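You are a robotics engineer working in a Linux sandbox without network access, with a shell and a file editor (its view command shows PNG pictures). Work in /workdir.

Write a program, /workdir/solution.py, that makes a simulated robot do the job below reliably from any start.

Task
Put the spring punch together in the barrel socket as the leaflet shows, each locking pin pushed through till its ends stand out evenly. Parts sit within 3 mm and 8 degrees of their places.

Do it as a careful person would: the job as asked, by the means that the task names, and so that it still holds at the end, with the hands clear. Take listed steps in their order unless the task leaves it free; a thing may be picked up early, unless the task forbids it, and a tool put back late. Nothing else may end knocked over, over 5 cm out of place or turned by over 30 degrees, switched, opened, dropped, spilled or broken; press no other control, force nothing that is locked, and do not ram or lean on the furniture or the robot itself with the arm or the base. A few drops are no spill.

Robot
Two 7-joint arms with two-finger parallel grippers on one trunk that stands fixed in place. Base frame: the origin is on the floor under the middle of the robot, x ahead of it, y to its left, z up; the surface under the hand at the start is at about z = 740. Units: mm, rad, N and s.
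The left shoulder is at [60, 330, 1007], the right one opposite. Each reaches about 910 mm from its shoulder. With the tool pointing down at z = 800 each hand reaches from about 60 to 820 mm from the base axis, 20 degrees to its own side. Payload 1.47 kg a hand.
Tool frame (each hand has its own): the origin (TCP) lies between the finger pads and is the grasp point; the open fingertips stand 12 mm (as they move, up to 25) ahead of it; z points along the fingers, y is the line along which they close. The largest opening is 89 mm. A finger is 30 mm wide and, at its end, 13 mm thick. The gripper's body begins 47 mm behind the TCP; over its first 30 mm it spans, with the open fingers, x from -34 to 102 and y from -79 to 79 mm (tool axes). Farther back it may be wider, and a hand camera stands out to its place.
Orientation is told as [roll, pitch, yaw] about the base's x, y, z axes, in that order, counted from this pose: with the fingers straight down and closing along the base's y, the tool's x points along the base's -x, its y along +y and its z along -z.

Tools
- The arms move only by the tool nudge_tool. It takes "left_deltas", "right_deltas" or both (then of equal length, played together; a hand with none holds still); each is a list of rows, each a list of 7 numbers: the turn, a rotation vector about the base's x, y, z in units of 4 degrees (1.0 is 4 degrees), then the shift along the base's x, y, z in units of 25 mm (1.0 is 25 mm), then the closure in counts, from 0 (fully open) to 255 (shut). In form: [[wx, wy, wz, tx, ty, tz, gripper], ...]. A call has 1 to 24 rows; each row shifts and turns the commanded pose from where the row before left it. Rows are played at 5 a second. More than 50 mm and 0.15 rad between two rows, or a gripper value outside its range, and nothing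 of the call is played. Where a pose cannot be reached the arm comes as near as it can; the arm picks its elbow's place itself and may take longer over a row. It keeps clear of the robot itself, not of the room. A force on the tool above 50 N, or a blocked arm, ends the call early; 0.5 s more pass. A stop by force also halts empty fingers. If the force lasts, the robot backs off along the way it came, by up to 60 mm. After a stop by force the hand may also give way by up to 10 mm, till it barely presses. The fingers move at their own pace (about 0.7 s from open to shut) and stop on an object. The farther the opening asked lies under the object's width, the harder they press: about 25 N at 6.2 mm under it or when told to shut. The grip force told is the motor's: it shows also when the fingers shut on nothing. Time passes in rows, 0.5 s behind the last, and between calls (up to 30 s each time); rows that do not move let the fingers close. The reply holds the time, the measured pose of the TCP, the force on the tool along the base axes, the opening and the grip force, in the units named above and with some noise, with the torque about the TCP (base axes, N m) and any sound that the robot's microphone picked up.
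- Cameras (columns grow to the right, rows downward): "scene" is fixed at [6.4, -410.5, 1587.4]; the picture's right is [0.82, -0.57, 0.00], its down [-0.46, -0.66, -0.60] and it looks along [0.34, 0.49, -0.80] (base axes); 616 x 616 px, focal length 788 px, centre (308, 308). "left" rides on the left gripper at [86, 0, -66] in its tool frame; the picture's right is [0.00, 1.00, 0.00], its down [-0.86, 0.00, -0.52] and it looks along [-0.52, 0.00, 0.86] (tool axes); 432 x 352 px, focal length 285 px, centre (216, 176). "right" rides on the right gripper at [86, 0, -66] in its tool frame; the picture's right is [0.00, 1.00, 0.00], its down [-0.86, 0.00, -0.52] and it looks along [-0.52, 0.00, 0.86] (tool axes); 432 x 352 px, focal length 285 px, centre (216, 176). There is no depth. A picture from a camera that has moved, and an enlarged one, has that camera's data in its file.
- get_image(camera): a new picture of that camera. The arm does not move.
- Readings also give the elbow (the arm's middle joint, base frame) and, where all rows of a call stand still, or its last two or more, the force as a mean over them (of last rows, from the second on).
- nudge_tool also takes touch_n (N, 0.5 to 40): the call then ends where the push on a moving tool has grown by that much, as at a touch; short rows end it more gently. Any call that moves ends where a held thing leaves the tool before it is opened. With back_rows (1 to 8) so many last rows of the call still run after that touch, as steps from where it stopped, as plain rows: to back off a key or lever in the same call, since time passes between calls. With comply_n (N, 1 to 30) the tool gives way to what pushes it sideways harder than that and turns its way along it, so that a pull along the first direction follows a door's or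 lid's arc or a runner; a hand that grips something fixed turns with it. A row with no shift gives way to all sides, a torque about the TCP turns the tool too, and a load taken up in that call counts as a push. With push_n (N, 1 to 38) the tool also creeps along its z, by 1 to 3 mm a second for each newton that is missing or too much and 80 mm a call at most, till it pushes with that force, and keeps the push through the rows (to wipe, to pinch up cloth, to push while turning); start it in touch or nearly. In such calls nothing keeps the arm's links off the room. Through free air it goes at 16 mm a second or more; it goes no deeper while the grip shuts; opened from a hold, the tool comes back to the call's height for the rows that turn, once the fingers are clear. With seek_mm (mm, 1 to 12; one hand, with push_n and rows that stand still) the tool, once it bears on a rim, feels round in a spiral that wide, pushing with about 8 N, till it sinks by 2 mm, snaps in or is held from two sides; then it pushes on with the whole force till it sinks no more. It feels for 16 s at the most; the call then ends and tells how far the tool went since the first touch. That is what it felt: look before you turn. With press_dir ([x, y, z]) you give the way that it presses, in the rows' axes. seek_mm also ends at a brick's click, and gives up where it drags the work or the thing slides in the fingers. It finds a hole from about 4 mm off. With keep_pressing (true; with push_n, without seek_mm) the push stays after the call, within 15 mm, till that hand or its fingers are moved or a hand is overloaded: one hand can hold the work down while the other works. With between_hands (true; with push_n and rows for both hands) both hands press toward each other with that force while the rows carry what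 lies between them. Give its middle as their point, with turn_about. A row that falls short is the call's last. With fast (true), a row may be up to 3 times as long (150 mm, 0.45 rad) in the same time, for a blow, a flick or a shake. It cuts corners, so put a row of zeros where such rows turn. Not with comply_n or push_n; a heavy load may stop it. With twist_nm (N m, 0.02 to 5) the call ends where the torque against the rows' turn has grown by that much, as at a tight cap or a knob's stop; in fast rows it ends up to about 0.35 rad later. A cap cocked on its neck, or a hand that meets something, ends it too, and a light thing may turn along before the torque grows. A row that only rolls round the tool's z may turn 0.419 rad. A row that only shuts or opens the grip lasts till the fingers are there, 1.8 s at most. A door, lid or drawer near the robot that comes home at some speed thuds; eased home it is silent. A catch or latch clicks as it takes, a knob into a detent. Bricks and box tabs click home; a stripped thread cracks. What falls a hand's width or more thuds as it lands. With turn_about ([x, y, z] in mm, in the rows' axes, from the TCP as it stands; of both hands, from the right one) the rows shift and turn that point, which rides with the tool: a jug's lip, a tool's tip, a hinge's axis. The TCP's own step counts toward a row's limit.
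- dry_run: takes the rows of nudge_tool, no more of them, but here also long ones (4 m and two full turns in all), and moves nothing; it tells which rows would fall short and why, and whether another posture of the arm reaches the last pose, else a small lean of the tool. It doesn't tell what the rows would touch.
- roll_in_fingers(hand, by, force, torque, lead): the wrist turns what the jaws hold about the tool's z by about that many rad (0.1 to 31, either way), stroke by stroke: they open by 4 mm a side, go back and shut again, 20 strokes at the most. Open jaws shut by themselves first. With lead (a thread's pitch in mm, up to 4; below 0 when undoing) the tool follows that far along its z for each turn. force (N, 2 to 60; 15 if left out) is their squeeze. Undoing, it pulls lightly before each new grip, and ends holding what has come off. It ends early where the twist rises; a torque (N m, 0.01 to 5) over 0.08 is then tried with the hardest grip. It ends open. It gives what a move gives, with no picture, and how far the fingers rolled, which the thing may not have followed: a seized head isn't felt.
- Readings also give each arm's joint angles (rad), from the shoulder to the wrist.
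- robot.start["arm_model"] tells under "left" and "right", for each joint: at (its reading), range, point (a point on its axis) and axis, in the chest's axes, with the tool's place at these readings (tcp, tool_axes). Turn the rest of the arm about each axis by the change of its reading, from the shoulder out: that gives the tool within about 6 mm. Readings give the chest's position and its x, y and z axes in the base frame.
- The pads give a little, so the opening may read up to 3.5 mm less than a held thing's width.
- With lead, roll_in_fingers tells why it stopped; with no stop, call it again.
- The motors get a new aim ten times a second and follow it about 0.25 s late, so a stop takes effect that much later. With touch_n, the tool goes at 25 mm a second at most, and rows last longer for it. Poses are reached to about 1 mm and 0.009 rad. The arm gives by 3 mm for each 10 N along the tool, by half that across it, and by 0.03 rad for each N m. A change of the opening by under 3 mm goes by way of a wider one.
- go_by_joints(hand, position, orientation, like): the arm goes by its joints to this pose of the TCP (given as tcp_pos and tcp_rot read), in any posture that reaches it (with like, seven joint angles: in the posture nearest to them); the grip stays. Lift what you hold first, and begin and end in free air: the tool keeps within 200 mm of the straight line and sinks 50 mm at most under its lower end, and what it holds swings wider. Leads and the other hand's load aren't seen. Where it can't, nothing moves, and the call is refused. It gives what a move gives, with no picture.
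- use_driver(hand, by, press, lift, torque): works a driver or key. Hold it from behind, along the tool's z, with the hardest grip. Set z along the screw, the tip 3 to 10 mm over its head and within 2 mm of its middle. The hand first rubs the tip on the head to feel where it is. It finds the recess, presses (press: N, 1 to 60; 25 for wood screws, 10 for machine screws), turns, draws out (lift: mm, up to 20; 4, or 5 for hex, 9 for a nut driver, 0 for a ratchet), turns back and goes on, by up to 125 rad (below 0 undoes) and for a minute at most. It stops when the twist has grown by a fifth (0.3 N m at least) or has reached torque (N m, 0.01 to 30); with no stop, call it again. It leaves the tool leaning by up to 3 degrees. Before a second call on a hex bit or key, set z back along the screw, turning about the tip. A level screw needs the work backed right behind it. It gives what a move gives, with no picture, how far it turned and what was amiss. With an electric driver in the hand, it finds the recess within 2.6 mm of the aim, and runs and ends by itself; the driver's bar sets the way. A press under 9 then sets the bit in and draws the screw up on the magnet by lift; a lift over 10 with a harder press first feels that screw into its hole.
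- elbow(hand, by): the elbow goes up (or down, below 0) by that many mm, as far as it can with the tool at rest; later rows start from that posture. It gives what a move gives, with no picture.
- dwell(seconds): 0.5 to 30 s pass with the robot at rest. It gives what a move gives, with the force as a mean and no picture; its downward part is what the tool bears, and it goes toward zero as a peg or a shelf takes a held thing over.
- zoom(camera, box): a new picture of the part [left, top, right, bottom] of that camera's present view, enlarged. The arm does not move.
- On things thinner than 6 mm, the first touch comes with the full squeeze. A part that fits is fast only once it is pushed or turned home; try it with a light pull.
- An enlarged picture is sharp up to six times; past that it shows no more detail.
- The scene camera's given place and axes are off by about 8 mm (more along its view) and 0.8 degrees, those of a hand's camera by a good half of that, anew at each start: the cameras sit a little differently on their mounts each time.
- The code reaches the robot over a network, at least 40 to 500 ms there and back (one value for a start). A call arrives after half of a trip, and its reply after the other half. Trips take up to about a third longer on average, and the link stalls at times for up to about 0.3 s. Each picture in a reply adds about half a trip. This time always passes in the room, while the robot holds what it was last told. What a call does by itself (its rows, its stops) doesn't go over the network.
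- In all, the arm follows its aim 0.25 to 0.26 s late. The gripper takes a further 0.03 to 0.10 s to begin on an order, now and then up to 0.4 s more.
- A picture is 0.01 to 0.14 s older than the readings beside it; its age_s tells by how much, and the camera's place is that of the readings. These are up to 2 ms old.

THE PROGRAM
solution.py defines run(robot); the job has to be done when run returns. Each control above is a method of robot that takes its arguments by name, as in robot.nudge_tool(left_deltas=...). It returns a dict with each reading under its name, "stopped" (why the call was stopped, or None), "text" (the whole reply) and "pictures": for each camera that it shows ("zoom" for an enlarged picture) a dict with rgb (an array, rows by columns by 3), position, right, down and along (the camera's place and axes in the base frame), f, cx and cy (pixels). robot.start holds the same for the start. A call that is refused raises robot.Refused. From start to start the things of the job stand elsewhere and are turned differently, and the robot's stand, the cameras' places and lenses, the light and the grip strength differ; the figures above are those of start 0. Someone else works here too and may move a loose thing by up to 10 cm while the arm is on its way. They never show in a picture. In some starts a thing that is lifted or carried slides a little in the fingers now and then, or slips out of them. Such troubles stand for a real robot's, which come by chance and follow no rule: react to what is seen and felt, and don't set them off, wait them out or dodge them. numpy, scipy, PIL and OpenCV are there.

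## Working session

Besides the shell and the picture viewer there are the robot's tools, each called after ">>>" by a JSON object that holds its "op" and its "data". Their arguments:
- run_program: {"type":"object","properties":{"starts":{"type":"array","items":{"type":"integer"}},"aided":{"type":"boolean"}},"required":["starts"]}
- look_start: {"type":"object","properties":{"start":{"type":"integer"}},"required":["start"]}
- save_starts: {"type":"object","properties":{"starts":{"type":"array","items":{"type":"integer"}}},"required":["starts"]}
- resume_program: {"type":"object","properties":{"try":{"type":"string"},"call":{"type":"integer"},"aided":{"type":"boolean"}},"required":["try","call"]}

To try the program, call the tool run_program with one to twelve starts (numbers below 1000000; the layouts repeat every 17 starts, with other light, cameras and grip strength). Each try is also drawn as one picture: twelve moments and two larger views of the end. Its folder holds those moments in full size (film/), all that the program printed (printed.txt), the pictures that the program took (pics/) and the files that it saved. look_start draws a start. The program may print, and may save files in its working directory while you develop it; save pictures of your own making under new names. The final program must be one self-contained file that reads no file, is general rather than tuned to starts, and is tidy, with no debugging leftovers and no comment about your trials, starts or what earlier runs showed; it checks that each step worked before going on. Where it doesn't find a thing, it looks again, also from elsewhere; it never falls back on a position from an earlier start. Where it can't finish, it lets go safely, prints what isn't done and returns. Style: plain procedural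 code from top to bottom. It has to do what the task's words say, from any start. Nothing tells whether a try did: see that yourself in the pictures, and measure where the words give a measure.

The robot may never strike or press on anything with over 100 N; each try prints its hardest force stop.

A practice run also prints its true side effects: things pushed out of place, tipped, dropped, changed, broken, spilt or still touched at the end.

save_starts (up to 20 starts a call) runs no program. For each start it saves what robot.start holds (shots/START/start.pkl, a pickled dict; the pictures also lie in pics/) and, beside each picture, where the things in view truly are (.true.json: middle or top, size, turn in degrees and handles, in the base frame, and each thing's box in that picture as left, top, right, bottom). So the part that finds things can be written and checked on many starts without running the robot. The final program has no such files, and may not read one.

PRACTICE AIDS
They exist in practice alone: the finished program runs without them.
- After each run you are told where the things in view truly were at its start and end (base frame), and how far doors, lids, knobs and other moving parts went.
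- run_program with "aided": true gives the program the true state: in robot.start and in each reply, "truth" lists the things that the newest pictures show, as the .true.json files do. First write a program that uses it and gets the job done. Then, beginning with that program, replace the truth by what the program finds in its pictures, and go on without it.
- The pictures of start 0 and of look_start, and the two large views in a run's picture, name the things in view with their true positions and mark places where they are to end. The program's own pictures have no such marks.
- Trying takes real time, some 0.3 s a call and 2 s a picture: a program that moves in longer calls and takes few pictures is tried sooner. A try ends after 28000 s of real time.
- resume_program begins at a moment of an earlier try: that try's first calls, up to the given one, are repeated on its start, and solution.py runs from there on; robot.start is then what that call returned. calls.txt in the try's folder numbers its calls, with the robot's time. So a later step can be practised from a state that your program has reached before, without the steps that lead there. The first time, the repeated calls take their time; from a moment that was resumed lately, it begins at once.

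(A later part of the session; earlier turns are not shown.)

>>> {"op": "run_program", "data": {"starts": [5,109], "aided": true}}

```text
start 5: the program ran to its end; ended at 304 s after 287 calls; force stops 0; side effects: none; picture: runs/019_start5/film.png
truly, at the start (base frame, mm): drilled barrel middle [271.0, 49.0, 782.0], turned 78.0 degrees; return spring middle [429.0, 77.0, 768.0], turned -110.0 degrees; pointed plunger middle [409.0, 22.0, 816.0], turned -110.0 degrees; locking pin middle [260.0, -370.0, 743.0], turned 33.0 degrees; outer spring middle [315.0, 20.0, 759.0], turned -83.0 degrees; brass collar middle [295.0, -28.0, 744.0], turned -14.0 degrees; locking pin middle [250.0, -91.0, 743.0], turned -34.0 degrees; pin rest middle [327.0, -260.0, 752.0], turned -90.0 degrees; leaflet middle [654.0, -77.0, 873.0], turned -103.0 degrees; plunger stand middle [430.0, 79.0, 765.0], turned -110.0 degrees
truly, at the end (base frame, mm): drilled barrel middle [271.0, 49.0, 782.0], turned 78.0 degrees; return spring middle [429.0, 77.0, 768.0], turned -110.0 degrees; pointed plunger middle [409.0, 22.0, 816.0], turned -110.0 degrees; locking pin middle [260.0, -370.0, 743.0], turned 33.0 degrees; outer spring middle [315.0, 20.0, 759.0], turned -83.0 degrees; brass collar middle [295.0, -28.0, 744.0], turned -14.0 degrees; locking pin middle [250.0, -91.0, 743.0], turned -34.0 degrees; pin rest middle [327.0, -260.0, 752.0], turned -90.0 degrees; plunger stand middle [430.0, 79.0, 765.0], turned -110.0 degrees; leaflet middle [654.0, -77.0, 873.0], turned -103.0 degrees
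survey: [('barrel', [271.0, 49.0, 782.0]), ('return spring', [429.0, 77.0, 768.0]), ('plunger', [409.0, 22.0, 816.0]), ('pin', [260.0, -370.0, 743.0]), ('outer spring', [315.0, 20.0, 759.0]), ('collar', [295.0, -28.0, 744.0]), ('pin', [250.0, -91.0, 743.0])] ['robot', 'stand', 'leaflet', 'rest', 'socket']
['stopped', 'text', '2.00 times; it has an f, cx and cy of its own', 'truth', 'pictures'] ['position', 'right', 'down', 'along', 'f', 'cx', 'cy', 'age_s', 'rgb'] 2.00 times; it has an f, cx and cy of its own
['stopped', 'text', 'taken', 'truth', 'pictures'] taken

start 109: the program ran to its end; ended at 328 s after 265 calls; force stops 0; side effects: none; picture: runs/019_start109/film.png
truly, at the start (base frame, mm): drilled barrel middle [226.0, 98.0, 782.0], turned -25.0 degrees; return spring middle [366.0, 164.0, 768.0], turned -76.0 degrees; pointed plunger middle [380.0, 108.0, 816.0], turned -76.0 degrees; locking pin middle [393.0, -68.0, 743.0], turned -170.0 degrees; outer spring middle [237.0, -114.0, 759.0], turned -57.0 degrees; brass collar middle [452.0, 174.0, 744.0], turned 122.0 degrees; locking pin middle [389.0, 43.0, 743.0], turned -20.0 degrees; leaflet middle [564.0, -175.0, 873.0], turned -93.0 degrees; pin rest middle [327.0, -210.0, 752.0], turned -90.0 degrees; plunger stand middle [365.0, 166.0, 765.0], turned -76.0 degrees
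truly, at the end (base frame, mm): locking pin middle [393.0, -68.0, 743.0], turned -170.0 degrees; outer spring middle [237.0, -114.0, 759.0], turned -57.0 degrees; locking pin middle [389.0, 43.0, 743.0], turned -20.0 degrees; pin rest middle [327.0, -210.0, 752.0], turned -90.0 degrees; plunger stand middle [365.0, 166.0, 765.0], turned -76.0 degrees; leaflet middle [564.0, -175.0, 873.0], turned -93.0 degrees
survey: [('barrel', [226.0, 98.0, 782.0]), ('return spring', [366.0, 164.0, 768.0]), ('plunger', [380.0, 108.0, 816.0]), ('pin', [393.0, -68.0, 743.0]), ('outer spring', [237.0, -114.0, 759.0]), ('collar', [452.0, 174.0, 744.0]), ('pin', [389.0, 43.0, 743.0])] ['robot', 'stand', 'leaflet', 'rest', 'socket']
['stopped', 'text', '2.00 times; it has an f, cx and cy of its own', 'truth', 'pictures'] ['position', 'right', 'down', 'along', 'f', 'cx', 'cy', 'age_s', 'rgb'] 2.00 times; it has an f, cx and cy of its own
['stopped', 'text', 'taken', 'truth', 'pictures'] taken
```

```bash
cd /workdir; ls; ls src dev; wc -l src/*.py
```

```text
dev
mk.sh
pics
py
runs
shots
solution.py
src
start0
dev:
base.py
cal1.py
e1.py
e10.py
e2.py
e3.py
e4.py
e5.py
e6.py
e7.py
e8.py
e9.py
fake.py
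grid.py
hy.py
hy2.py
lay.py
mont.py
off.py
rec.py
show.py
vis0.py

src:
a_head.py
b_motion.py
c_cam.py
c_cam_old.py
d_fit.py
e_act.py
t_kin.py
x_exp.py
z_truth.py
   96 src/a_head.py
  340 src/b_motion.py
   52 src/c_cam.py
   52 src/c_cam_old.py
  130 src/d_fit.py
  454 src/e_act.py
   14 src/t_kin.py
   28 src/x_exp.py
  213 src/z_truth.py
 1379 total
```

```bash
cd /workdir; cat src/a_head.py src/b_motion.py src/c_cam.py
```

```text
"""Assemble the spring punch in the barrel socket, in the order of the leaflet.

Units are mm, rad and N; places are in the base frame unless a name says otherwise.
"""
from types import SimpleNamespace as Record

import cv2
import numpy as np
from scipy import ndimage

HANDS = ("left", "right")
SIDE = {"left": 1, "right": -1}
OTHER = {"left": "right", "right": "left"}
X, Y, Z = np.eye(3)
DOWN = np.diag([-1.0, 1.0, -1.0])
SHUT = 255
FREE_AIR = 1085.0

# The hand camera as it is meant to sit: its place and its right, down and along, in tool axes.
CAMERA_PLACE = np.array([86.0, 0.0, -66.0])
CAMERA_AXES = np.array([[0, 1, 0], [-0.8558, 0, -0.5173], [-0.5173, 0, 0.8558]])
CAMERA_LEAN = np.arctan2(0.5173, 0.8558)

# Radius and length of each part; a part's axis points to the end that is on top once it is fitted.
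SIZE = {"barrel": (12.5, 85), "return spring": (5, 48), "plunger": (9, 140), "pin": (3, 40),
        "outer spring": (12, 38), "collar": (13, 8)}
POINT_LENGTH = 44
DRILLED = ("barrel", "plunger")

cell = Record()


class Setback(Exception):
    """A step did not go as planned and may be tried again."""


# ---------------------------------------------------------------- geometry

def unit(vector):
    return vector / (np.linalg.norm(vector, axis=-1, keepdims=True) + 1e-12)


def turn(vector):
    """Rotation matrix of a rotation vector."""
    return cv2.Rodrigues(np.asarray(vector, float))[0]


def turn_vector(rotation):
    return cv2.Rodrigues(rotation)[0].ravel()


def swing(start, goal):
    """Rotation vector of the shortest turn from one direction to another."""
    normal = np.cross(start, goal)
    return unit(normal) * np.arctan2(np.linalg.norm(normal), start @ goal)


def heading(angle):
    return np.array([np.cos(angle), np.sin(angle), 0.0])


def azimuth(direction):
    return np.arctan2(direction[1], direction[0])


def wrap(angle, period=2 * np.pi):
    return (angle + period / 2) % period - period / 2


def axes_along(axis):
    """A rotation whose third column is the given direction."""
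    across = unit(np.cross(Z if abs(axis[2]) < 0.9 else X, axis))
    return np.column_stack([across, np.cross(axis, across), axis])


def tool_axes(yaw, pitch=0.0, roll=0.0):
    """The tool pointing down, pitched about its closing line, rolled about its x and then yawed."""
    return turn(yaw * Z) @ turn(roll * X) @ turn(pitch * Y) @ DOWN


def yaw_and_tilt(axes):
    tilt = swing(-Z, axes[:, 2])
    flat = turn(-tilt) @ axes @ DOWN
    return np.arctan2(flat[1, 0], flat[0, 0]), tilt


def new_part(kind, middle, axis=Z, bore=None):
    """A part with its pose; bore is the direction of its cross hole, where that is known."""
    return Record(kind=kind, middle=middle, axis=axis, bore=bore)


def moved(part, rotation, shift):
    return new_part(part.kind, rotation @ part.middle + shift, rotation @ part.axis,
                    None if part.bore is None else rotation @ part.bore)


# ---------------------------------------------------------------- the arms

def arm_chain(hand, joints):
    """Points on the joints, their axes, the TCP and the tool's axes at these joint angles."""
    model = cell.model[hand]
    rotation, shift = np.eye(3), cell.chest
    points, axes = [], []
    for point, axis, angle in zip(model["point"], model["axis"], joints - model["at"]):
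        points.append(rotation @ point + shift)
        axes.append(rotation @ axis)
        rotation = rotation @ turn(axis * angle)
        shift = points[-1] - rotation @ point
    return np.array(points), np.array(axes), rotation @ model["tcp"] + shift, rotation @ model["tool_axes"].T


def shoulder(hand):
    return cell.chest + cell.model[hand]["point"][0]


def joints_now(hand):
    return np.array(cell.reading[hand + "_joint angles"])


def pose_now(hand):
    """The TCP and tool axes, from the joint readings: these are finer than the pose readings."""
    return arm_chain(hand, joints_now(hand))[2:]


def solve_arm(hand, place, axes, joints):
    """Joint angles near the given ones that reach the pose, or None."""
    for _ in range(40):
        points, joint_axes, tcp, tool = arm_chain(hand, joints)
        error = np.concatenate([(place - tcp) / 300, turn_vector(axes @ tool.T)])
        size = np.linalg.norm(error)
        if size < 0.002:
            return joints
        jacobian = np.hstack([np.cross(joint_axes, tcp - points) / 300, joint_axes]).T
        joints = joints + jacobian.T @ np.linalg.solve(jacobian @ jacobian.T + 0.002 * np.eye(6),
                                                       error * min(1, 0.4 / size))
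    return None


def within_limits(hand, joints, margin):
    low, high = cell.model[hand]["range"].T
    return joints is not None and bool(np.all((joints > low + margin) & (joints < high - margin)))


def posture_for(hand, place, axes):
    """An elbow-up posture that reaches the pose with room to spare, or None."""
    bearing = -SIDE[hand] * azimuth(place - 250 * axes[:, 2] - shoulder(hand))
    yaw, tilt = yaw_and_tilt(axes)
    joints = np.array([bearing, -0.3, 0, 2.1, 0, 1.3, SIDE[hand] * yaw + bearing - np.pi])
    joints = solve_arm(hand, place, axes, joints)
    if joints is None:
        return None
    joints[6] = wrap(joints[6])
    return joints if within_limits(hand, joints, 0.08) and joints[3] > 0.8 else None


# ---------------------------------------------------------------- clearance

def box(middle, axes, size):
    return Record(middle=np.asarray(middle, float), axes=axes, half=np.array(size) / 2, round=False)


def rod(start, end, radius):
    length = np.linalg.norm(end - start)
    return Record(middle=(start + end) / 2, axes=axes_along(unit(end - start)),
                  half=np.array([radius, radius, length / 2]), round=True)


def distance_to(solid, points):
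    local = np.abs((points - solid.middle) @ solid.axes)
    if solid.round:
        beyond = np.column_stack([np.hypot(local[:, 0], local[:, 1]), local[:, 2]]) - solid.half[1:]
    else:
        beyond = local - solid.half
    return np.linalg.norm(np.maximum(beyond, 0), axis=1) + np.minimum(beyond.max(axis=1), 0)


def box_skin(x, y, z, spacing):
    """Points on the faces of a box given by its three ranges."""
    lines = [np.linspace(*span, int(np.ceil(abs(span[1] - span[0]) / spacing)) + 1) for span in (x, y, z)]
    grid = np.stack(np.meshgrid(*lines, indexing="ij"), axis=-1)
    outside = np.ones(grid.shape[:3], bool)
    outside[1:-1, 1:-1, 1:-1] = False
    return grid[outside]


HAND_BODY = np.vstack([box_skin(*spans, 10) for spans in [
    ((-28, 28), (-50, 50), (-65, -39)), ((-34, 34), (-53, 53), (-110, -65)),
    ((-40, 40), (-53, 53), (-200, -110)), ((-8, 8), (-86, 86), (-86, -41)),
    ((70, 105), (-14, 14), (-100, -62)), ((35, 80), (-5, 5), (-128, -92)),
    ((-58, -32), (-18, 18), (-120, -79))]])


def fingertip_reach(opening):
    """How far the fingertips stand ahead of the TCP: the fingers swing on links 55 mm long."""
    return np.sqrt(55 ** 2 - (opening / 2 - 9) ** 2) - 30


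def finger_points(opening):
    tip, inner = fingertip_reach(opening), opening / 2
    finger = np.vstack([box_skin((-16, 16), (inner, inner + 6.5), (tip - 9, tip), 4),
                        box_skin((-16, 16), (inner, inner + 13.5), (tip - 40, tip - 9), 6),
                        box_skin((-15, 15), (inner + 2, inner + 29), (-40, tip - 42), 9)])
    return np.vstack([finger, finger * [1, -1, 1]])


def part_solids(part):
    radius, length = SIZE[part.kind]
    foot, top = part.middle - part.axis * length / 2, part.middle + part.axis * length / 2
    if part.kind != "plunger":
        return [rod(foot, top, radius)]
    shoulder = foot + part.axis * POINT_LENGTH
    return [rod(shoulder, top, radius), rod(foot, shoulder, 3)]


def part_points(part):
    ring = np.array([heading(angle) for angle in np.arange(8) * np.pi / 4])
    return np.vstack([solid.middle + (ring * solid.half[0] + level * Z) @ solid.axes.T
                      for solid in part_solids(part)
                      for level in np.linspace(-1, 1, int(solid.half[2] / 5) + 2) * solid.half[2]])


def arm_spine(hand, joints):
    """Points along the forearm and the wrist; these links are 55 mm thick around them."""
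    points, axes, tcp, tool = arm_chain(hand, joints)
    forearm = np.linspace(points[3], points[4], 9)
    return np.vstack([forearm, np.linspace(points[4], tcp - 215 * tool[:, 2], 3)])


def arm_solids(hand):
    points, _, tcp, tool = arm_chain(hand, joints_now(hand))
    return [rod(points[3], points[4], 65), rod(points[4], tcp - 215 * tool[:, 2], 65),
            box(tcp + tool @ [23, 0, -150], tool, (164, 172, 222)), box(tcp - 7 * tool[:, 2], tool, (34, 130, 66))]


def obstacles(without=()):
    """All solids on the bench, other than the given parts."""
    solids = [solid for group in cell.fixtures.values() for solid in group]
    return solids + [solid for part in cell.loose + cell.fitted if not any(part is skip for skip in without)
                     for solid in part_solids(part)]


def gap(points, solids):
    """The least distance from these points to the solids; far ones count as 60 mm."""
    low, high = points.min(axis=0) - 60, points.max(axis=0) + 60
    least = 60.0
    for solid in solids:
        extent = np.abs(solid.axes) @ solid.half
        if np.all(solid.middle + extent > low) and np.all(solid.middle - extent < high):
            least = min(least, distance_to(solid, points).min())
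    return least


def clearance(hand, place, axes, joints, tool_points, solids):
    """The least distance of the arm, the hand and the given points in tool axes from solids and bench."""
    points = place + np.vstack([HAND_BODY, tool_points]) @ axes.T
    spine = arm_spine(hand, joints)
    links = min(min(distance_to(solid, spine).min() for solid in solids), spine[:, 2].min() - cell.bench) - 65
    return min(gap(points, solids), points[:, 2].min() - cell.bench, links)


def carried_points(hand):
    """The fingers as they stand and what they hold, in tool axes."""
    fingers = finger_points(min(cell.reading[hand + "_grip_width"], 89))
    return fingers if cell.held[hand] is None else np.vstack([fingers, part_points(cell.held[hand])])


# ---------------------------------------------------------------- moving

def poses_between(start, goal, spin, pace):
    """Poses from start to goal, at most pace mm apart, that yaw by spin on the way."""
    yaw, tilt = yaw_and_tilt(start[1])
    lean = yaw_and_tilt(goal[1])[1] - tilt
    count = max(np.linalg.norm(goal[0] - start[0]) / pace, np.hypot(spin, np.linalg.norm(lean)) / 0.13)
    count = max(1, int(np.ceil(count)))
    return [(start[0] + share * (goal[0] - start[0]), turn(tilt + share * lean) @ tool_axes(yaw + share * spin))
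            for share in np.arange(1, count + 1) / count]


def shortest_spin(start_axes, goal_axes):
    return wrap(yaw_and_tilt(goal_axes)[0] - yaw_and_tilt(start_axes)[0])


def play(hand, poses, **options):
    """Lead the commanded pose through these poses. True if a touch that was asked for ended it."""
    rows, (place, axes) = [], cell.aim[hand]
    for next_place, next_axes in poses:
        rows.append([*(turn_vector(next_axes @ axes.T) / np.radians(4)), *((next_place - place) / 25),
                     cell.closure[hand]])
        place, axes = next_place, next_axes
    for first in range(0, len(rows), 24):
        chunk = np.array(rows[first:first + 24]).tolist()
        cell.reading = cell.robot.nudge_tool(**{hand + "_deltas": chunk}, **options)
        reason = cell.reading["stopped"]
        if reason:
            cell.aim[hand] = pose_now(hand)
            if "as much as was asked" in reason:
                return True
            raise Setback(reason)
    cell.aim[hand] = (place, axes)
    return False


def slide(hand, place, axes=None, pace=30.0, **options):
    """Go straight to a pose. True if a touch ended the move."""
    axes = cell.aim[hand][1] if axes is None else axes
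    spin = shortest_spin(cell.aim[hand][1], axes)
    return play(hand, poses_between(cell.aim[hand], (place, axes), spin, pace), **options)


def settle(hand, place, axes, tolerance=0.8, tries=5):
    """Go to a nearby pose and take out what the joints' play leaves of the error."""
    for _ in range(tries):
        tcp, tool = pose_now(hand)
        if np.linalg.norm(place - tcp) < tolerance and np.linalg.norm(turn_vector(axes @ tool.T)) < 0.01:
            return
        cell.aim[hand] = (tcp, tool)
        slide(hand, place, axes, pace=15.0)


def creep(hand, place, axes, way, stride, pace, force=3.0):
    """Go the last stretch to a pose in strides, each making good the error of the last. True at a touch."""
    count = int(np.ceil(np.linalg.norm(way) / stride))
    for left in range(count - 1, -1, -1):
        cell.aim[hand] = pose_now(hand)
        if slide(hand, place - way * left / count, axes, pace, touch_n=force):
            return True
    return False


def set_opening(hand, opening):
    """Open or shut the fingers and give the width at which they stop."""
    cell.closure[hand] = SHUT if opening == 0 else float(np.clip((88.9 - opening) / 0.35, 0, SHUT))
    play(hand, [cell.aim[hand]] * 2)
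    return cell.reading[hand + "_grip_width"]


def route_is_clear(hand, poses, margin):
    """Whether the arm can follow these poses and keep the margin, or as much of it as the two ends allow."""
    postures = [joints_now(hand)]
    for place, axes in poses:
        postures.append(solve_arm(hand, place, axes, postures[-1]))
        if not within_limits(hand, postures[-1], 0.02):
            return False
    points, solids = carried_points(hand), obstacles() + arm_solids(OTHER[hand])
    start, goal = cell.aim[hand], poses[-1]
    here, there = clearance(hand, *start, postures[0], points, solids), clearance(hand, *goal, postures[-1], points, solids)
    return there > 1 and all(
        clearance(hand, place, axes, joints, points, solids) >= min(margin, here - 1 + np.linalg.norm(place - start[0]) / 10,
                                                                    there - 1 + np.linalg.norm(place - goal[0]) / 10)
        for (place, axes), joints in zip(poses, postures[1:]))


def find_route(hand, place, axes, margin):
    """The lowest clear way to a pose: straight, or up, across and down, if need be by a detour."""
    start, goal = cell.aim[hand], (place, axes)
    pace = 45.0 if cell.held[hand] is None else 30.0
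    spin = shortest_spin(start[1], axes)
    wanted = posture_for(hand, place, axes)
    if wanted is not None:
        spin += 2 * np.pi * np.round((SIDE[hand] * (wanted[6] - joints_now(hand)[6]) - spin) / (2 * np.pi))
    poses = poses_between(start, goal, spin, pace)
    if route_is_clear(hand, poses, margin + 4):
        return poses
    outward = unit(((start[0] + place) / 2 - shoulder(hand)) * [1, 1, 0])
    halfway = poses[(len(poses) - 1) // 2][1]
    first_spin = spin * ((len(poses) + 1) // 2) / len(poses)
    for detour in (0, 90, -70):
        for lift in (0, 25, 50, 80, 120, 170, 230):
            level = max(start[0][2], place[2]) + lift
            up, over = np.array([*start[0][:2], level]), np.array([*place[:2], level])
            corners = [start, (up, start[1]), ((up + over) / 2 + detour * outward, halfway), (over, axes), goal]
            poses = []
            for leg, leg_spin in enumerate((0, first_spin, spin - first_spin, 0)):
                if leg in (1, 2) or np.linalg.norm(corners[leg + 1][0] - corners[leg][0]) > 1:
                    poses += poses[-1:] * (leg != 2) + poses_between(*corners[leg:leg + 2], leg_spin, pace)
            if route_is_clear(hand, poses, margin):
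                return poses
    return None


def hop(hand, place, yaw):
    """Swing the hand, high over everything, to an upright pose in the elbow-up posture."""
    posture = posture_for(hand, place, tool_axes(yaw))
    if posture is not None:
        cell.reading = cell.robot.go_by_joints(hand=hand, position=place.tolist(), orientation=[0, 0, wrap(yaw)],
                                               like=posture.tolist())
        cell.aim[hand] = pose_now(hand)


def high_over(hand, place):
    """A point at the height of free air, toward this place but at an easy distance from the shoulder."""
    outward = (np.maximum(place, [260, -np.inf, 0]) - shoulder(hand)) * [1, 1, 0]
    return shoulder(hand) * [1, 1, 0] + unit(outward) * np.clip(np.linalg.norm(outward), 340, 520) + FREE_AIR * Z


def travel(hand, place, axes, margin=8.0):
    """Take the hand to a pose by a way that is clear of everything known."""
    if is_parked(hand):
        hop(hand, high_over(hand, place - 250 * axes[:, 2]), yaw_and_tilt(axes)[0])
    poses = find_route(hand, place, axes, margin)
    if poses is None:
        raise Setback("no clear way for the %s hand" % hand)
    play(hand, poses)
    if np.linalg.norm(pose_now(hand)[0] - place) > 12:
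        cell.aim[hand] = pose_now(hand)
        raise Setback("the %s hand fell short" % hand)


def room_at(hand, place, axes, solids):
    """The clearance of arm and hand, without the fingers, at a pose; below 0 where it is out of reach."""
    joints = posture_for(hand, place, axes) if (place - 250 * axes[:, 2])[0] > 70 else None
    return -1.0 if joints is None else clearance(hand, place, axes, joints, np.zeros((0, 3)), solids)


def strain(hand, place, axes):
    """How awkward a pose is for this hand: far from its shoulder, or with the wrist wound up."""
    wrist = place - 250 * axes[:, 2] - shoulder(hand)
    winding = wrap(SIDE[hand] * yaw_and_tilt(axes)[0] - np.arctan2(SIDE[hand] * wrist[1], wrist[0]) - np.pi)
    return (((np.hypot(wrist[0], wrist[1]) - 400) / 200) ** 2 + max(0, abs(winding) - 2.3) * 3
            + 0.3 * abs(wrap(yaw_and_tilt(axes)[0] - yaw_and_tilt(cell.aim[hand][1])[0])))


def parking_place(hand):
    return np.array([340.0, SIDE[hand] * 560.0, FREE_AIR])


def is_parked(hand):
    return np.linalg.norm(pose_now(hand)[0] - parking_place(hand)) < 15


def park(hand):
    """Take the empty hand up and out of the way, to its own side."""
    if not is_parked(hand):
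        place, axes = cell.aim[hand]
        travel(hand, high_over(hand, place - 250 * axes[:, 2]), tool_axes(yaw_and_tilt(axes)[0]), margin=4)
        hop(hand, parking_place(hand), SIDE[hand] * 1.6)
# ---------------------------------------------------------------- pictures

def camera_pose(view, mount):
    """Place and axes (rows) of a hand camera whose mount is off by this shift and rotation vector."""
    return view.tcp + view.tool @ (CAMERA_PLACE + mount[:3]), CAMERA_AXES @ (view.tool @ turn(mount[3:])).T


def project(view, points):
    local = (points - view.place) @ view.axes.T
    return local[..., :2] / local[..., 2:] * view.focal + view.centre


def take_view(hand, target=None, width=None):
    """A picture from a hand camera, enlarged to show about width mm around the target."""
    view = Record(hand=hand, focal=cell.focal[hand], centre=np.array([216.0, 176.0]),
                  opening=cell.reading[hand + "_grip_width"])
    view.tcp, view.tool = pose_now(hand)
    view.place, view.axes = camera_pose(view, cell.mount[hand])
    share = 16 if target is None else width * view.focal / ((target - view.place) @ view.axes[2]) / 27
    if share > 15:
        picture = cell.robot.get_image(camera=hand)["pictures"][hand]
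    else:
        size = np.array([27, 22]) * max(3, int(np.ceil(share)))
        corner = np.clip(project(view, target) - size / 2, 0, [432, 352] - size).astype(int)
        picture = cell.robot.zoom(camera=hand, box=[*corner.tolist(), *(corner + size).tolist()])["pictures"]["zoom"]
    view.rgb, view.focal = picture["rgb"], picture["f"]
    view.centre = np.array([picture["cx"], picture["cy"]])
    return view


def viewpoint(target, axes, distance):
    """The TCP at which the camera has the target in the middle of its picture."""
    return target - axes @ (CAMERA_AXES[2] * distance + CAMERA_PLACE)


def begin(robot):
    start = robot.start
    cell.robot, cell.reading = robot, start
    cell.chest = np.array([0.0, 0.0, start["chest position"][2]])
    cell.model = {hand: {key: np.array(value, float) for key, value in start["arm_model"][hand].items()}
                  for hand in HANDS}
    cell.focal = {hand: start["pictures"][hand]["f"] for hand in HANDS}
    cell.mount = {hand: np.zeros(6) for hand in HANDS}
    cell.aim = {hand: pose_now(hand) for hand in HANDS}
    cell.closure = {hand: 0.0 for hand in HANDS}
    cell.held = {hand: None for hand in HANDS}
    cell.bench = 740.0
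    cell.loose, cell.fitted = [], []
    cell.fixtures = {"robot": [rod(shoulder(hand) - 270 * Z, shoulder(hand) + 70 * Z, 70) for hand in HANDS]
                     + [rod(np.array([-95.0, 0, 740]), np.array([-95.0, 0, 1600]), 40)]}
```

```bash
cd /workdir; cat src/e_act.py
```

```text
# ---------------------------------------------------------------- taking hold

GRIP_DEPTH = {"barrel": 25, "return spring": 10, "plunger": 25, "outer spring": 22, "collar": 7}
LYING_GRIP = {"barrel": 36, "return spring": 7, "plunger": 38, "outer spring": 13}
PIN_BITE = 8.0
YAWS = np.arange(24) * np.pi / 12


def in_tool(part, place, axes):
    return moved(part, axes.T, -place @ axes)


def in_room(hand):
    """Where the part in this hand is now."""
    place, axes = pose_now(hand)
    return moved(cell.held[hand], axes, place)


def top_of(part):
    return part.middle + part.axis * SIZE[part.kind][1] / 2


def height_of(part):
    return part_points(part)[:, 2].max()


def ways_up(part):
    """The part as it is and, where both its ends are alike, turned end for end."""
    return [part] if part.kind in DRILLED else [part, new_part(part.kind, part.middle, -part.axis)]


def corner_grip(point, height, yaw, pitch):
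    """A pitched grip that holds a point so high over the ground with the lowest corner of the pads."""
    axes = tool_axes(yaw, pitch)
    corner = point - (height - 0.6) * Z + height * (1 / np.tan(pitch) - np.tan(pitch)) / 2 * heading(yaw)
    return corner - axes @ [-16, 0, 25], axes


def grips(part, to_fit):
    """Ways to take a part, to fit it or only to move it: the part as it is meant, TCP, tool axes and a cost."""
    radius, length = SIZE[part.kind]
    for way in ways_up(part):
        bearing = azimuth(way.axis)
        if way.axis[2] > 0.7:
            for pitch in (0.0, 0.3, 0.55, 0.85):
                for yaw in YAWS:
                    axes = tool_axes(yaw, pitch)
                    place = top_of(way) - GRIP_DEPTH[part.kind] * Z - 25 * axes[:, 2]
                    if part.kind == "collar" and pitch:
                        place = corner_grip(top_of(way) - 4 * Z, 4, yaw, pitch)[0]
                    lean = turn(swing(Z, way.axis))
                    place, axes = top_of(way) + lean @ (place - top_of(way)), lean @ axes
                    askew = 0 if way.bore is None else way.bore @ axes[:, 1]
                    yield way, place, axes, 4 * pitch + 15 * abs(axes[2, 1]) + 12 * askew ** 2
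        elif way.axis[2] > -0.7:
            if part.kind == "pin":
                axes = turn(swing(heading(bearing), way.axis)) @ tool_axes(bearing + np.pi)
                yield way, way.middle - axes @ [16 + length / 2 - PIN_BITE, 0, 25.4 - radius], axes, 0.0
            elif part.kind in LYING_GRIP:
                for pitch in (0.8, 0.95, 0.6):
                    point = top_of(way) - LYING_GRIP[part.kind] * way.axis
                    yield way, *corner_grip(point, radius - 0.7, bearing, pitch), 5 * abs(pitch - 0.8)
            if not to_fit:
                for along in {"plunger": (18,), "pin": (0, 14)}.get(part.kind, (0,)):
                    point = way.middle + along * way.axis
                    for yaw in (bearing, bearing + np.pi):
                        yield way, point + (25.6 - radius) * Z, tool_axes(yaw), 0.5
                        for pitch in (0.45, 0.8, 1.0):
                            yield way, *corner_grip(point, radius, yaw, pitch), 1 + 2 * pitch


def opening_for(part):
    return 2 * SIZE[part.kind][0] + (9 if part.kind == "pin" else 14)


def grip_room(hand, part, place, axes):
    """The least clearance of a grip, where the fingers may come close to what the part rests on."""
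    others = obstacles([part])
    fingers = place + finger_points(opening_for(part)) @ axes.T
    fingers = fingers[fingers[:, 2] > part_points(part)[:, 2].min() + 3]
    return min(room_at(hand, place, axes, obstacles()) - 3, gap(fingers + 3 * Z, others))


def choose_grip(parts, hands, goals):
    """The best part, hand and grip with which one of the goals, if any are given, can be reached; or None."""
    options = [(cost + strain(hand, place, axes), part, way, hand, place, axes)
               for part in parts for way, place, axes, cost in grips(part, goals is not None) for hand in hands]
    best, least = None, np.inf
    for cost, part, way, hand, place, axes in sorted(options, key=lambda option: option[0]):
        if cost >= least:
            break
        room = grip_room(hand, part, place, axes)
        cost += max(0, 9 - room) ** 2 / 6
        if room < 0.5 or cost >= least or room_at(hand, place + 70 * Z, axes, obstacles()) < 3:
            continue
        if goals is None or choose_goal(hand, goals(in_tool(way, place, axes)), [part]) is not None:
            best, least = Record(part=part, way=way, hand=hand, place=place, axes=axes), cost
    return best


def choose_goal(hand, goals, without=(), routed=False):
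    """The least awkward goal (TCP, tool axes, way in, cost) that is in reach and clear, or None."""
    solids, others = obstacles(without), obstacles([*without, *cell.fitted])
    best, least = None, np.inf
    for cost, place, axes, way in sorted(((cost + strain(hand, place, axes), place, axes, way)
                                          for place, axes, way, cost in goals), key=lambda option: option[0]):
        if cost >= least:
            break
        room = min(room_at(hand, place, axes, solids), room_at(hand, place - way, axes, solids),
                   gap(place + finger_points(36) @ axes.T + 2 * Z, others))
        cost += max(0, 12 - room) ** 2 / 12
        if room > 3 and cost < least and not (routed and find_route(hand, place - way, axes, 8) is None):
            best, least = (place, axes, way), cost
    return best


def go_before(hand, goals):
    """Take the hand to where the way into the best of these goals begins; gives that goal."""
    goal = choose_goal(hand, goals, routed=not is_parked(hand))
    if goal is None:
        raise Setback("the %s hand cannot get to its goal" % hand)
    place, axes, way = goal
    travel(hand, place - way, axes)
    settle(hand, place - way, axes, tolerance=1.5)
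    return place, axes


def take(kind, goals):
    """Pick up a part of this kind so that it can be brought to one of its goals; gives the hand."""
    for _ in range(3):
        for hand in HANDS:
            park(hand)
        parts = [part for part in cell.loose if part.kind == kind]
        upset = kind == "barrel" and parts[0].axis[2] < 0.7
        wanted = (lambda held: rest_poses(held, Z)) if upset else goals
        grip = choose_grip(parts, HANDS, wanted)
        if grip is None:
            move_aside(parts, wanted)
            continue
        pick_up(grip, wanted)
        if not upset:
            return grip.hand
        put_down(grip.hand, Z, goals)
    raise Setback("no way to take the " + kind)


def move_aside(parts, goals):
    """Move one of these parts to where a grip that suits the goals is possible, or else what hems it in."""
    grip = choose_grip(parts, HANDS, None)
    if grip is None:
        grip, goals = choose_grip(hindrances(parts), HANDS, None), None
    if grip is None:
        raise Setback("no way to take the " + parts[0].kind)
    pick_up(grip, None)
    put_down(grip.hand, in_room(grip.hand).axis, goals)
    park(grip.hand)


def hindrances(parts):
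    """The loose parts without which one of these could be taken."""
    everything, found = cell.loose, []
    for other in everything:
        if other.kind not in ("plunger", "return spring", parts[0].kind):
            cell.loose = [part for part in everything if part is not other]
            found += [other] * (choose_grip(parts, HANDS, None) is not None)
    cell.loose = everything
    return found


def hemmed_in(part):
    """Whether the punch, once it stands in the socket, will keep the hands from this part."""
    goals = (lambda held: pin_poses(held, 1)) if part.kind == "pin" else seat_poses
    cell.fitted = [new_part(kind, on_axis(SEATED[kind])) for kind in (*DRILLED, "outer spring", "collar")]
    grip = choose_grip([part], HANDS, goals)
    cramped = grip is None or grip_room(grip.hand, part, grip.place, grip.axes) < 3
    cell.fitted = []
    return cramped


def make_room():
    """Move away the small parts that lie too close to the socket."""
    for _ in range(5):
        parts = [part for part in cell.loose if part.kind in ("pin", "collar", "outer spring")
                 and np.linalg.norm(part.middle - cell.socket) < 110 and hemmed_in(part)]
        if not parts:
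            return
        move_aside(parts[:1], (lambda held: pin_poses(held, 1)) if parts[0].kind == "pin" else seat_poses)


def free_spots():
    """Places on the bench with room all round, the handiest first."""
    spots = cell.socket + [(x, y, 0) for x in np.arange(-45, 200, 30) for y in np.arange(-300, 301, 30)]
    room = np.min([distance_to(solid, spots + level * Z) for solid in obstacles() for level in (5, 60, 140)], axis=0)
    room = np.minimum(room, np.linalg.norm(spots - cell.socket, axis=1) - 60)
    cost = np.linalg.norm(spots - [max(cell.socket[0], 420), 0, cell.bench], axis=1) - 6 * np.minimum(room, 80)
    return spots[np.argsort(cost)][:15]


def rest_poses(held, axis, spots=None):
    """Goals that set the held part down, upright or lying as this direction of its axis says."""
    upright = abs(axis[2]) > 0.7
    level = turn(swing(DOWN @ held.axis, Z if upright else heading(azimuth(DOWN @ held.axis)))) @ DOWN
    height = SIZE[held.kind][1] / 2 if upright else SIZE[held.kind][0]
    return [(spot + height * Z - turn(yaw * Z) @ level @ held.middle, turn(yaw * Z) @ level, -30 * Z, 0.0)
            for spot in (free_spots()[:4] if spots is None else spots) for yaw in YAWS[::3]]


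def put_down(hand, axis, goals=None):
    """Set the held part down on a free spot, from which it can be taken to one of the goals."""
    held = cell.held[hand]
    for spot in free_spots():
        for option in sorted(rest_poses(held, axis, [spot]), key=lambda option: strain(hand, *option[:2])):
            place, axes = option[:2]
            part = moved(held, axes, place)
            if choose_goal(hand, [option], routed=True) is None:
                continue
            if goals is None or choose_grip([part], HANDS, goals) is not None:
                go_before(hand, [option])
                check_hold(hand)
                part = moved(held, axes, place)
                creep(hand, place + 8 * Z, axes, -22 * Z, 22, 5)
                creep(hand, place - 6 * Z, axes, -14 * Z, 14, 1.5)
                cell.loose.append(part)
                let_go(hand, (height_of(part) - cell.bench + 25) * Z)
                return
    raise Setback("no free spot for the " + held.kind)


def pick_up(grip, goals):
    """Look closely at the part from above, grip it and lift it clear."""
    hand, part, kind = grip.hand, grip.part, grip.part.kind
    set_opening(hand, max(opening_for(part), 40))
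    rise = height_of(part) - (grip.place[2] - 25)
    travel(hand, grip.place + (rise + 55) * Z, grip.axes)
    for above in (rise + 55, rise + 12):
        settle(hand, grip.place + above * Z, grip.axes, tolerance=3)
        if not sight(hand, part):
            raise Setback("the %s is not where it was" % kind)
        if kind in DRILLED and part.axis[2] > 0.7 and part.bore is None:
            find_bore(hand, part)
        grip = choose_grip([part], [hand], goals)
        if grip is None:
            raise Setback("no way to take the " + kind)
        if np.linalg.norm(turn_vector(grip.axes @ cell.aim[hand][1].T)) > 0.2:
            travel(hand, grip.place + above * Z, grip.axes, margin=5)
    set_opening(hand, opening_for(part))
    settle(hand, grip.place + above * Z, grip.axes, tolerance=1.2)
    flat = kind == "collar" or abs(part.axis[2]) < 0.7
    creep(hand, grip.place + 4 * Z, grip.axes, -(above - 4) * Z, 18, 6)
    creep(hand, grip.place - flat * 1.5 * Z, grip.axes, -4 * Z, 6, 1.5)
    if pose_now(hand)[0][2] > grip.place[2] + 2.5:
        raise Setback("the fingers came down on something at the " + kind)
    width = set_opening(hand, 0)
    if not -3.5 < width - 2 * SIZE[kind][0] < 2:
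        raise Setback("the fingers missed the " + kind)
    cell.held[hand] = in_tool(grip.way, *pose_now(hand))
    cell.held[hand].middle[1] = cell.held[hand].axis[1] = 0
    cell.loose = [other for other in cell.loose if other is not part]
    check_hold(hand, lifted=False)
    foot = part_points(part)[:, 2].min()
    lift = max(cell.bench + 62 - foot, 20) if kind in ("plunger", "return spring") else 20
    slide(hand, cell.aim[hand][0] + lift * Z, pace=8)
    check_hold(hand, lifted="lifted")


def let_go(hand, away):
    """Open the fingers a little and draw the hand back."""
    held, cell.held[hand] = cell.held[hand], None
    set_opening(hand, opening_for(held) - 2)
    slide(hand, cell.aim[hand][0] + away, pace=10)


# ---------------------------------------------------------------- fitting the upright parts

# Heights over the bench of a part's middle: where it meets the rim of what takes it, and in its place.
MEETS = {"barrel": 72.5, "return spring": 119, "plunger": 121, "outer spring": 177, "collar": 162}
SEATED = {"barrel": 52.5, "return spring": 38, "plunger": 88, "outer spring": 114, "collar": 137}
PIN_LEVELS = (82, 146)


def on_axis(level):
    return np.array([*cell.socket[:2], cell.bench + level])


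def start_level(kind):
    """The height from which a part is lowered into its place."""
    return MEETS[kind] + 14 + (POINT_LENGTH if kind == "plunger" else 0)


def upright_poses(held, middle):
    """Poses that hold a part upright with its middle there, and its cross hole, if known, along the plate."""
    way = -(start_level(held.kind) + cell.bench - middle[2]) * Z
    level = turn(swing(DOWN @ held.axis, Z)) @ DOWN
    yaws = YAWS if held.bore is None else cell.line - azimuth(level @ held.bore) + np.array([0, np.pi])
    return [(middle - turn(yaw * Z) @ level @ held.middle, turn(yaw * Z) @ level, way, 0.0) for yaw in yaws]


def seat_poses(held):
    level = SEATED[held.kind]
    if held.kind == "return spring":
        lowest = (finger_points(10) - held.middle) @ held.axis
        level = 96 - max(lowest.min(), -8)
    return upright_poses(held, on_axis(level))


def stood_at(held, axes, middle):
    """The pose near these tool axes at which the held part stands upright with its middle there."""
    axes = turn(swing(axes @ held.axis, Z)) @ axes
    if held.bore is not None:
        axes = turn(wrap(cell.line - azimuth(axes @ held.bore), np.pi) * Z) @ axes
    return middle - axes @ held.middle, axes


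def fit_upright(kind):
    hand = take(kind, seat_poses)
    place, axes = go_before(hand, seat_poses(cell.held[hand]))
    seat = (place + axes @ cell.held[hand].middle)[2] - cell.bench
    check_hold(hand)
    centre = sight_mouth(hand, kind)
    for offset in [np.zeros(3)] + [1.5 * heading(angle) for angle in np.arange(6) * np.pi / 3]:
        place, axes = stood_at(cell.held[hand], axes, np.array([*centre[:2], cell.bench + MEETS[kind]]) + offset)
        above = in_room(hand).middle[2] - cell.bench - MEETS[kind]
        settle(hand, place + above * Z, axes, tolerance=1.5)
        if above > 6:
            creep(hand, place + 4 * Z, axes, (4 - above) * Z, 12, 4)
        settle(hand, place + 2.5 * Z, axes, tolerance=0.7)
        if not creep(hand, place - 5 * Z, axes, -7.5 * Z, 2.5, 1.25, force=6):
            break
        print("touch at", in_room(hand).middle)
        slide(hand, cell.aim[hand][0] + 5 * Z, pace=5)
    else:
        raise Setback("the %s does not go in" % kind)
    seat_place = place + (seat - MEETS[kind]) * Z
    creep(hand, seat_place + 3 * Z, axes, seat_place + 8 * Z - place, 14, 3.5, force=6)
    slide(hand, cell.aim[hand][0] - (cell.aim[hand][0][2] - seat_place[2] + 2) * Z, pace=1.5, touch_n=3)
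    print("seated at", in_room(hand).middle, cell.reading[hand + "_force"])
    part = new_part(kind, on_axis(SEATED[kind]))
    cell.fitted.append(part)
    highest = max(height_of(other) for other in cell.fitted)
    let_go(hand, max(highest + 55 - cell.aim[hand][0][2], 20) * Z)
    check_fitted(hand, part)
    if kind == "plunger":
        line_up(hand, part)


def line_up(hand, part):
    """Turn the barrel or the plunger till its cross hole runs along the socket's plate."""
    for _ in range(4):
        find_bore(hand, part)
        error = wrap(azimuth(part.bore) - cell.line, np.pi)
        if abs(error) < 0.035:
            return
        twist(hand, part, -error)
    raise Setback("the %s does not line up" % part.kind)


def twist(hand, part, angle):
    place = top_of(part) + 4 * Z
    poses = [(place, tool_axes(yaw), -40 * Z, 0.0) for yaw in YAWS
             if all(room_at(hand, place, tool_axes(yaw + share * angle), obstacles()) > 8 for share in (0.5, 1))
             and abs(posture_for(hand, place, tool_axes(yaw + angle / 2))[6]) < 2.9 - abs(angle) / 2]
    axes = go_before(hand, poses)[1]
    set_opening(hand, opening_for(part))
    creep(hand, place, axes, -40 * Z, 20, 8)
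    settle(hand, place, axes)
    slide(hand, place, turn(np.sign(angle) * 0.02 * Z) @ axes)
    set_opening(hand, 0)
    axes = turn(angle * Z) @ pose_now(hand)[1]
    place = pose_now(hand)[0]
    cell.aim[hand] = pose_now(hand)
    slide(hand, place, axes)
    cell.held[hand] = part
    let_go(hand, 45 * Z)


# ---------------------------------------------------------------- fitting the pins

# A pin that is being pushed lies so against the side of the shut fingertips.
PUSHER = new_part("pin", np.array([36.0, 0, 21]), X)


def pin_pose(held, direction, roll, middle):
    axes = tool_axes(azimuth(direction) + np.pi)
    axes = turn(roll * direction) @ turn(swing(axes @ held.axis, direction)) @ axes
    return middle - axes @ held.middle, axes


def pin_poses(held, number, signs=(1, -1)):
    """Poses that hold a pin in its place; at the lower pin the hand has to lean clear of the plunger."""
    rolls = (0.0, 0.5, -0.5) if number else (0.95, -0.95, 1.1, -1.1)
    return [(*pin_pose(held, sign * heading(cell.line), roll, on_axis(PIN_LEVELS[number])),
             46 * sign * heading(cell.line), 2 * abs(roll)) for sign in signs for roll in rolls]


def fit_pin(number):
    hand = take("pin", lambda held: pin_poses(held, number))
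    place, axes = go_before(hand, pin_poses(cell.held[hand], number))
    direction = axes @ cell.held[hand].axis
    radius = SIZE["plunger" if number else "barrel"][0]
    check_hold(hand)
    hole = sight_hole(hand, number)
    axes = turn(swing(axes @ cell.held[hand].axis, direction)) @ axes
    place = hole - axes @ cell.held[hand].middle
    across = np.cross(Z, direction)
    for offset in [np.zeros(3)] + [1.5 * (np.cos(a) * across + np.sin(a) * Z) for a in np.arange(6) * np.pi / 3]:
        mouth = place + offset - (radius + 20) * direction
        settle(hand, mouth - 7 * direction, axes, tolerance=1.5)
        creep(hand, mouth - 2 * direction, axes, 5 * direction, 5, 2.5)
        settle(hand, mouth - 2 * direction, axes, tolerance=0.6)
        if not creep(hand, mouth + 7 * direction, axes, 9 * direction, 3, 1.0):
            break
        print("touch at", in_room(hand).middle)
    else:
        raise Setback("the pin does not go in")
    free = 20 + cell.held[hand].middle[0] - 16
    depth = min(free - 1.5, radius + 20)
    touched = creep(hand, mouth + depth * direction, axes, (depth - 7) * direction, 6, 1.5, force=5)
    print("pin at", touched, in_room(hand).middle, cell.reading[hand + "_force"])
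    pin = new_part("pin", on_axis(PIN_LEVELS[number]), direction)
    cell.fitted.append(pin)
    pin_note(hand, pin, "before")
    let_go(hand, -26 * direction)
    pin_note(hand, pin, "released")
    set_opening(hand, 0)
    push_pin(hand, hole - axes @ PUSHER.middle, axes, direction)
    even_out(hand, pin, number)


def push_pin(hand, place, axes, direction):
    """Push a pin with the side of the shut fingertips till the hand is at this place, and draw back."""
    way = ((place - pose_now(hand)[0]) @ direction) * direction
    settle(hand, place - way, axes, tolerance=1.5)
    if creep(hand, place, axes, way, 4, 1.5, force=8):
        print("push touch", (place - pose_now(hand)[0]) @ direction)
    slide(hand, cell.aim[hand][0] - 16 * direction, pace=8)


def even_out(hand, pin, number):
    """Push the end that stands out farther, till both stand out evenly."""
    for _ in range(4):
        excess = pin_excess(hand, pin, number)
        if abs(excess) < 1.2:
            return
        direction = -np.sign(excess) * heading(cell.line)
        poses = pin_poses(PUSHER, number, (-np.sign(excess),))
        hand = hand if choose_goal(hand, poses) else OTHER[hand]
        park(OTHER[hand])
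        set_opening(hand, 0)
        place, axes = go_before(hand, poses)
        slide(hand, place - (abs(excess) + 8) * direction, pace=8)
        push_pin(hand, place, axes, direction)
    raise Setback("the pin does not stand out evenly")
```

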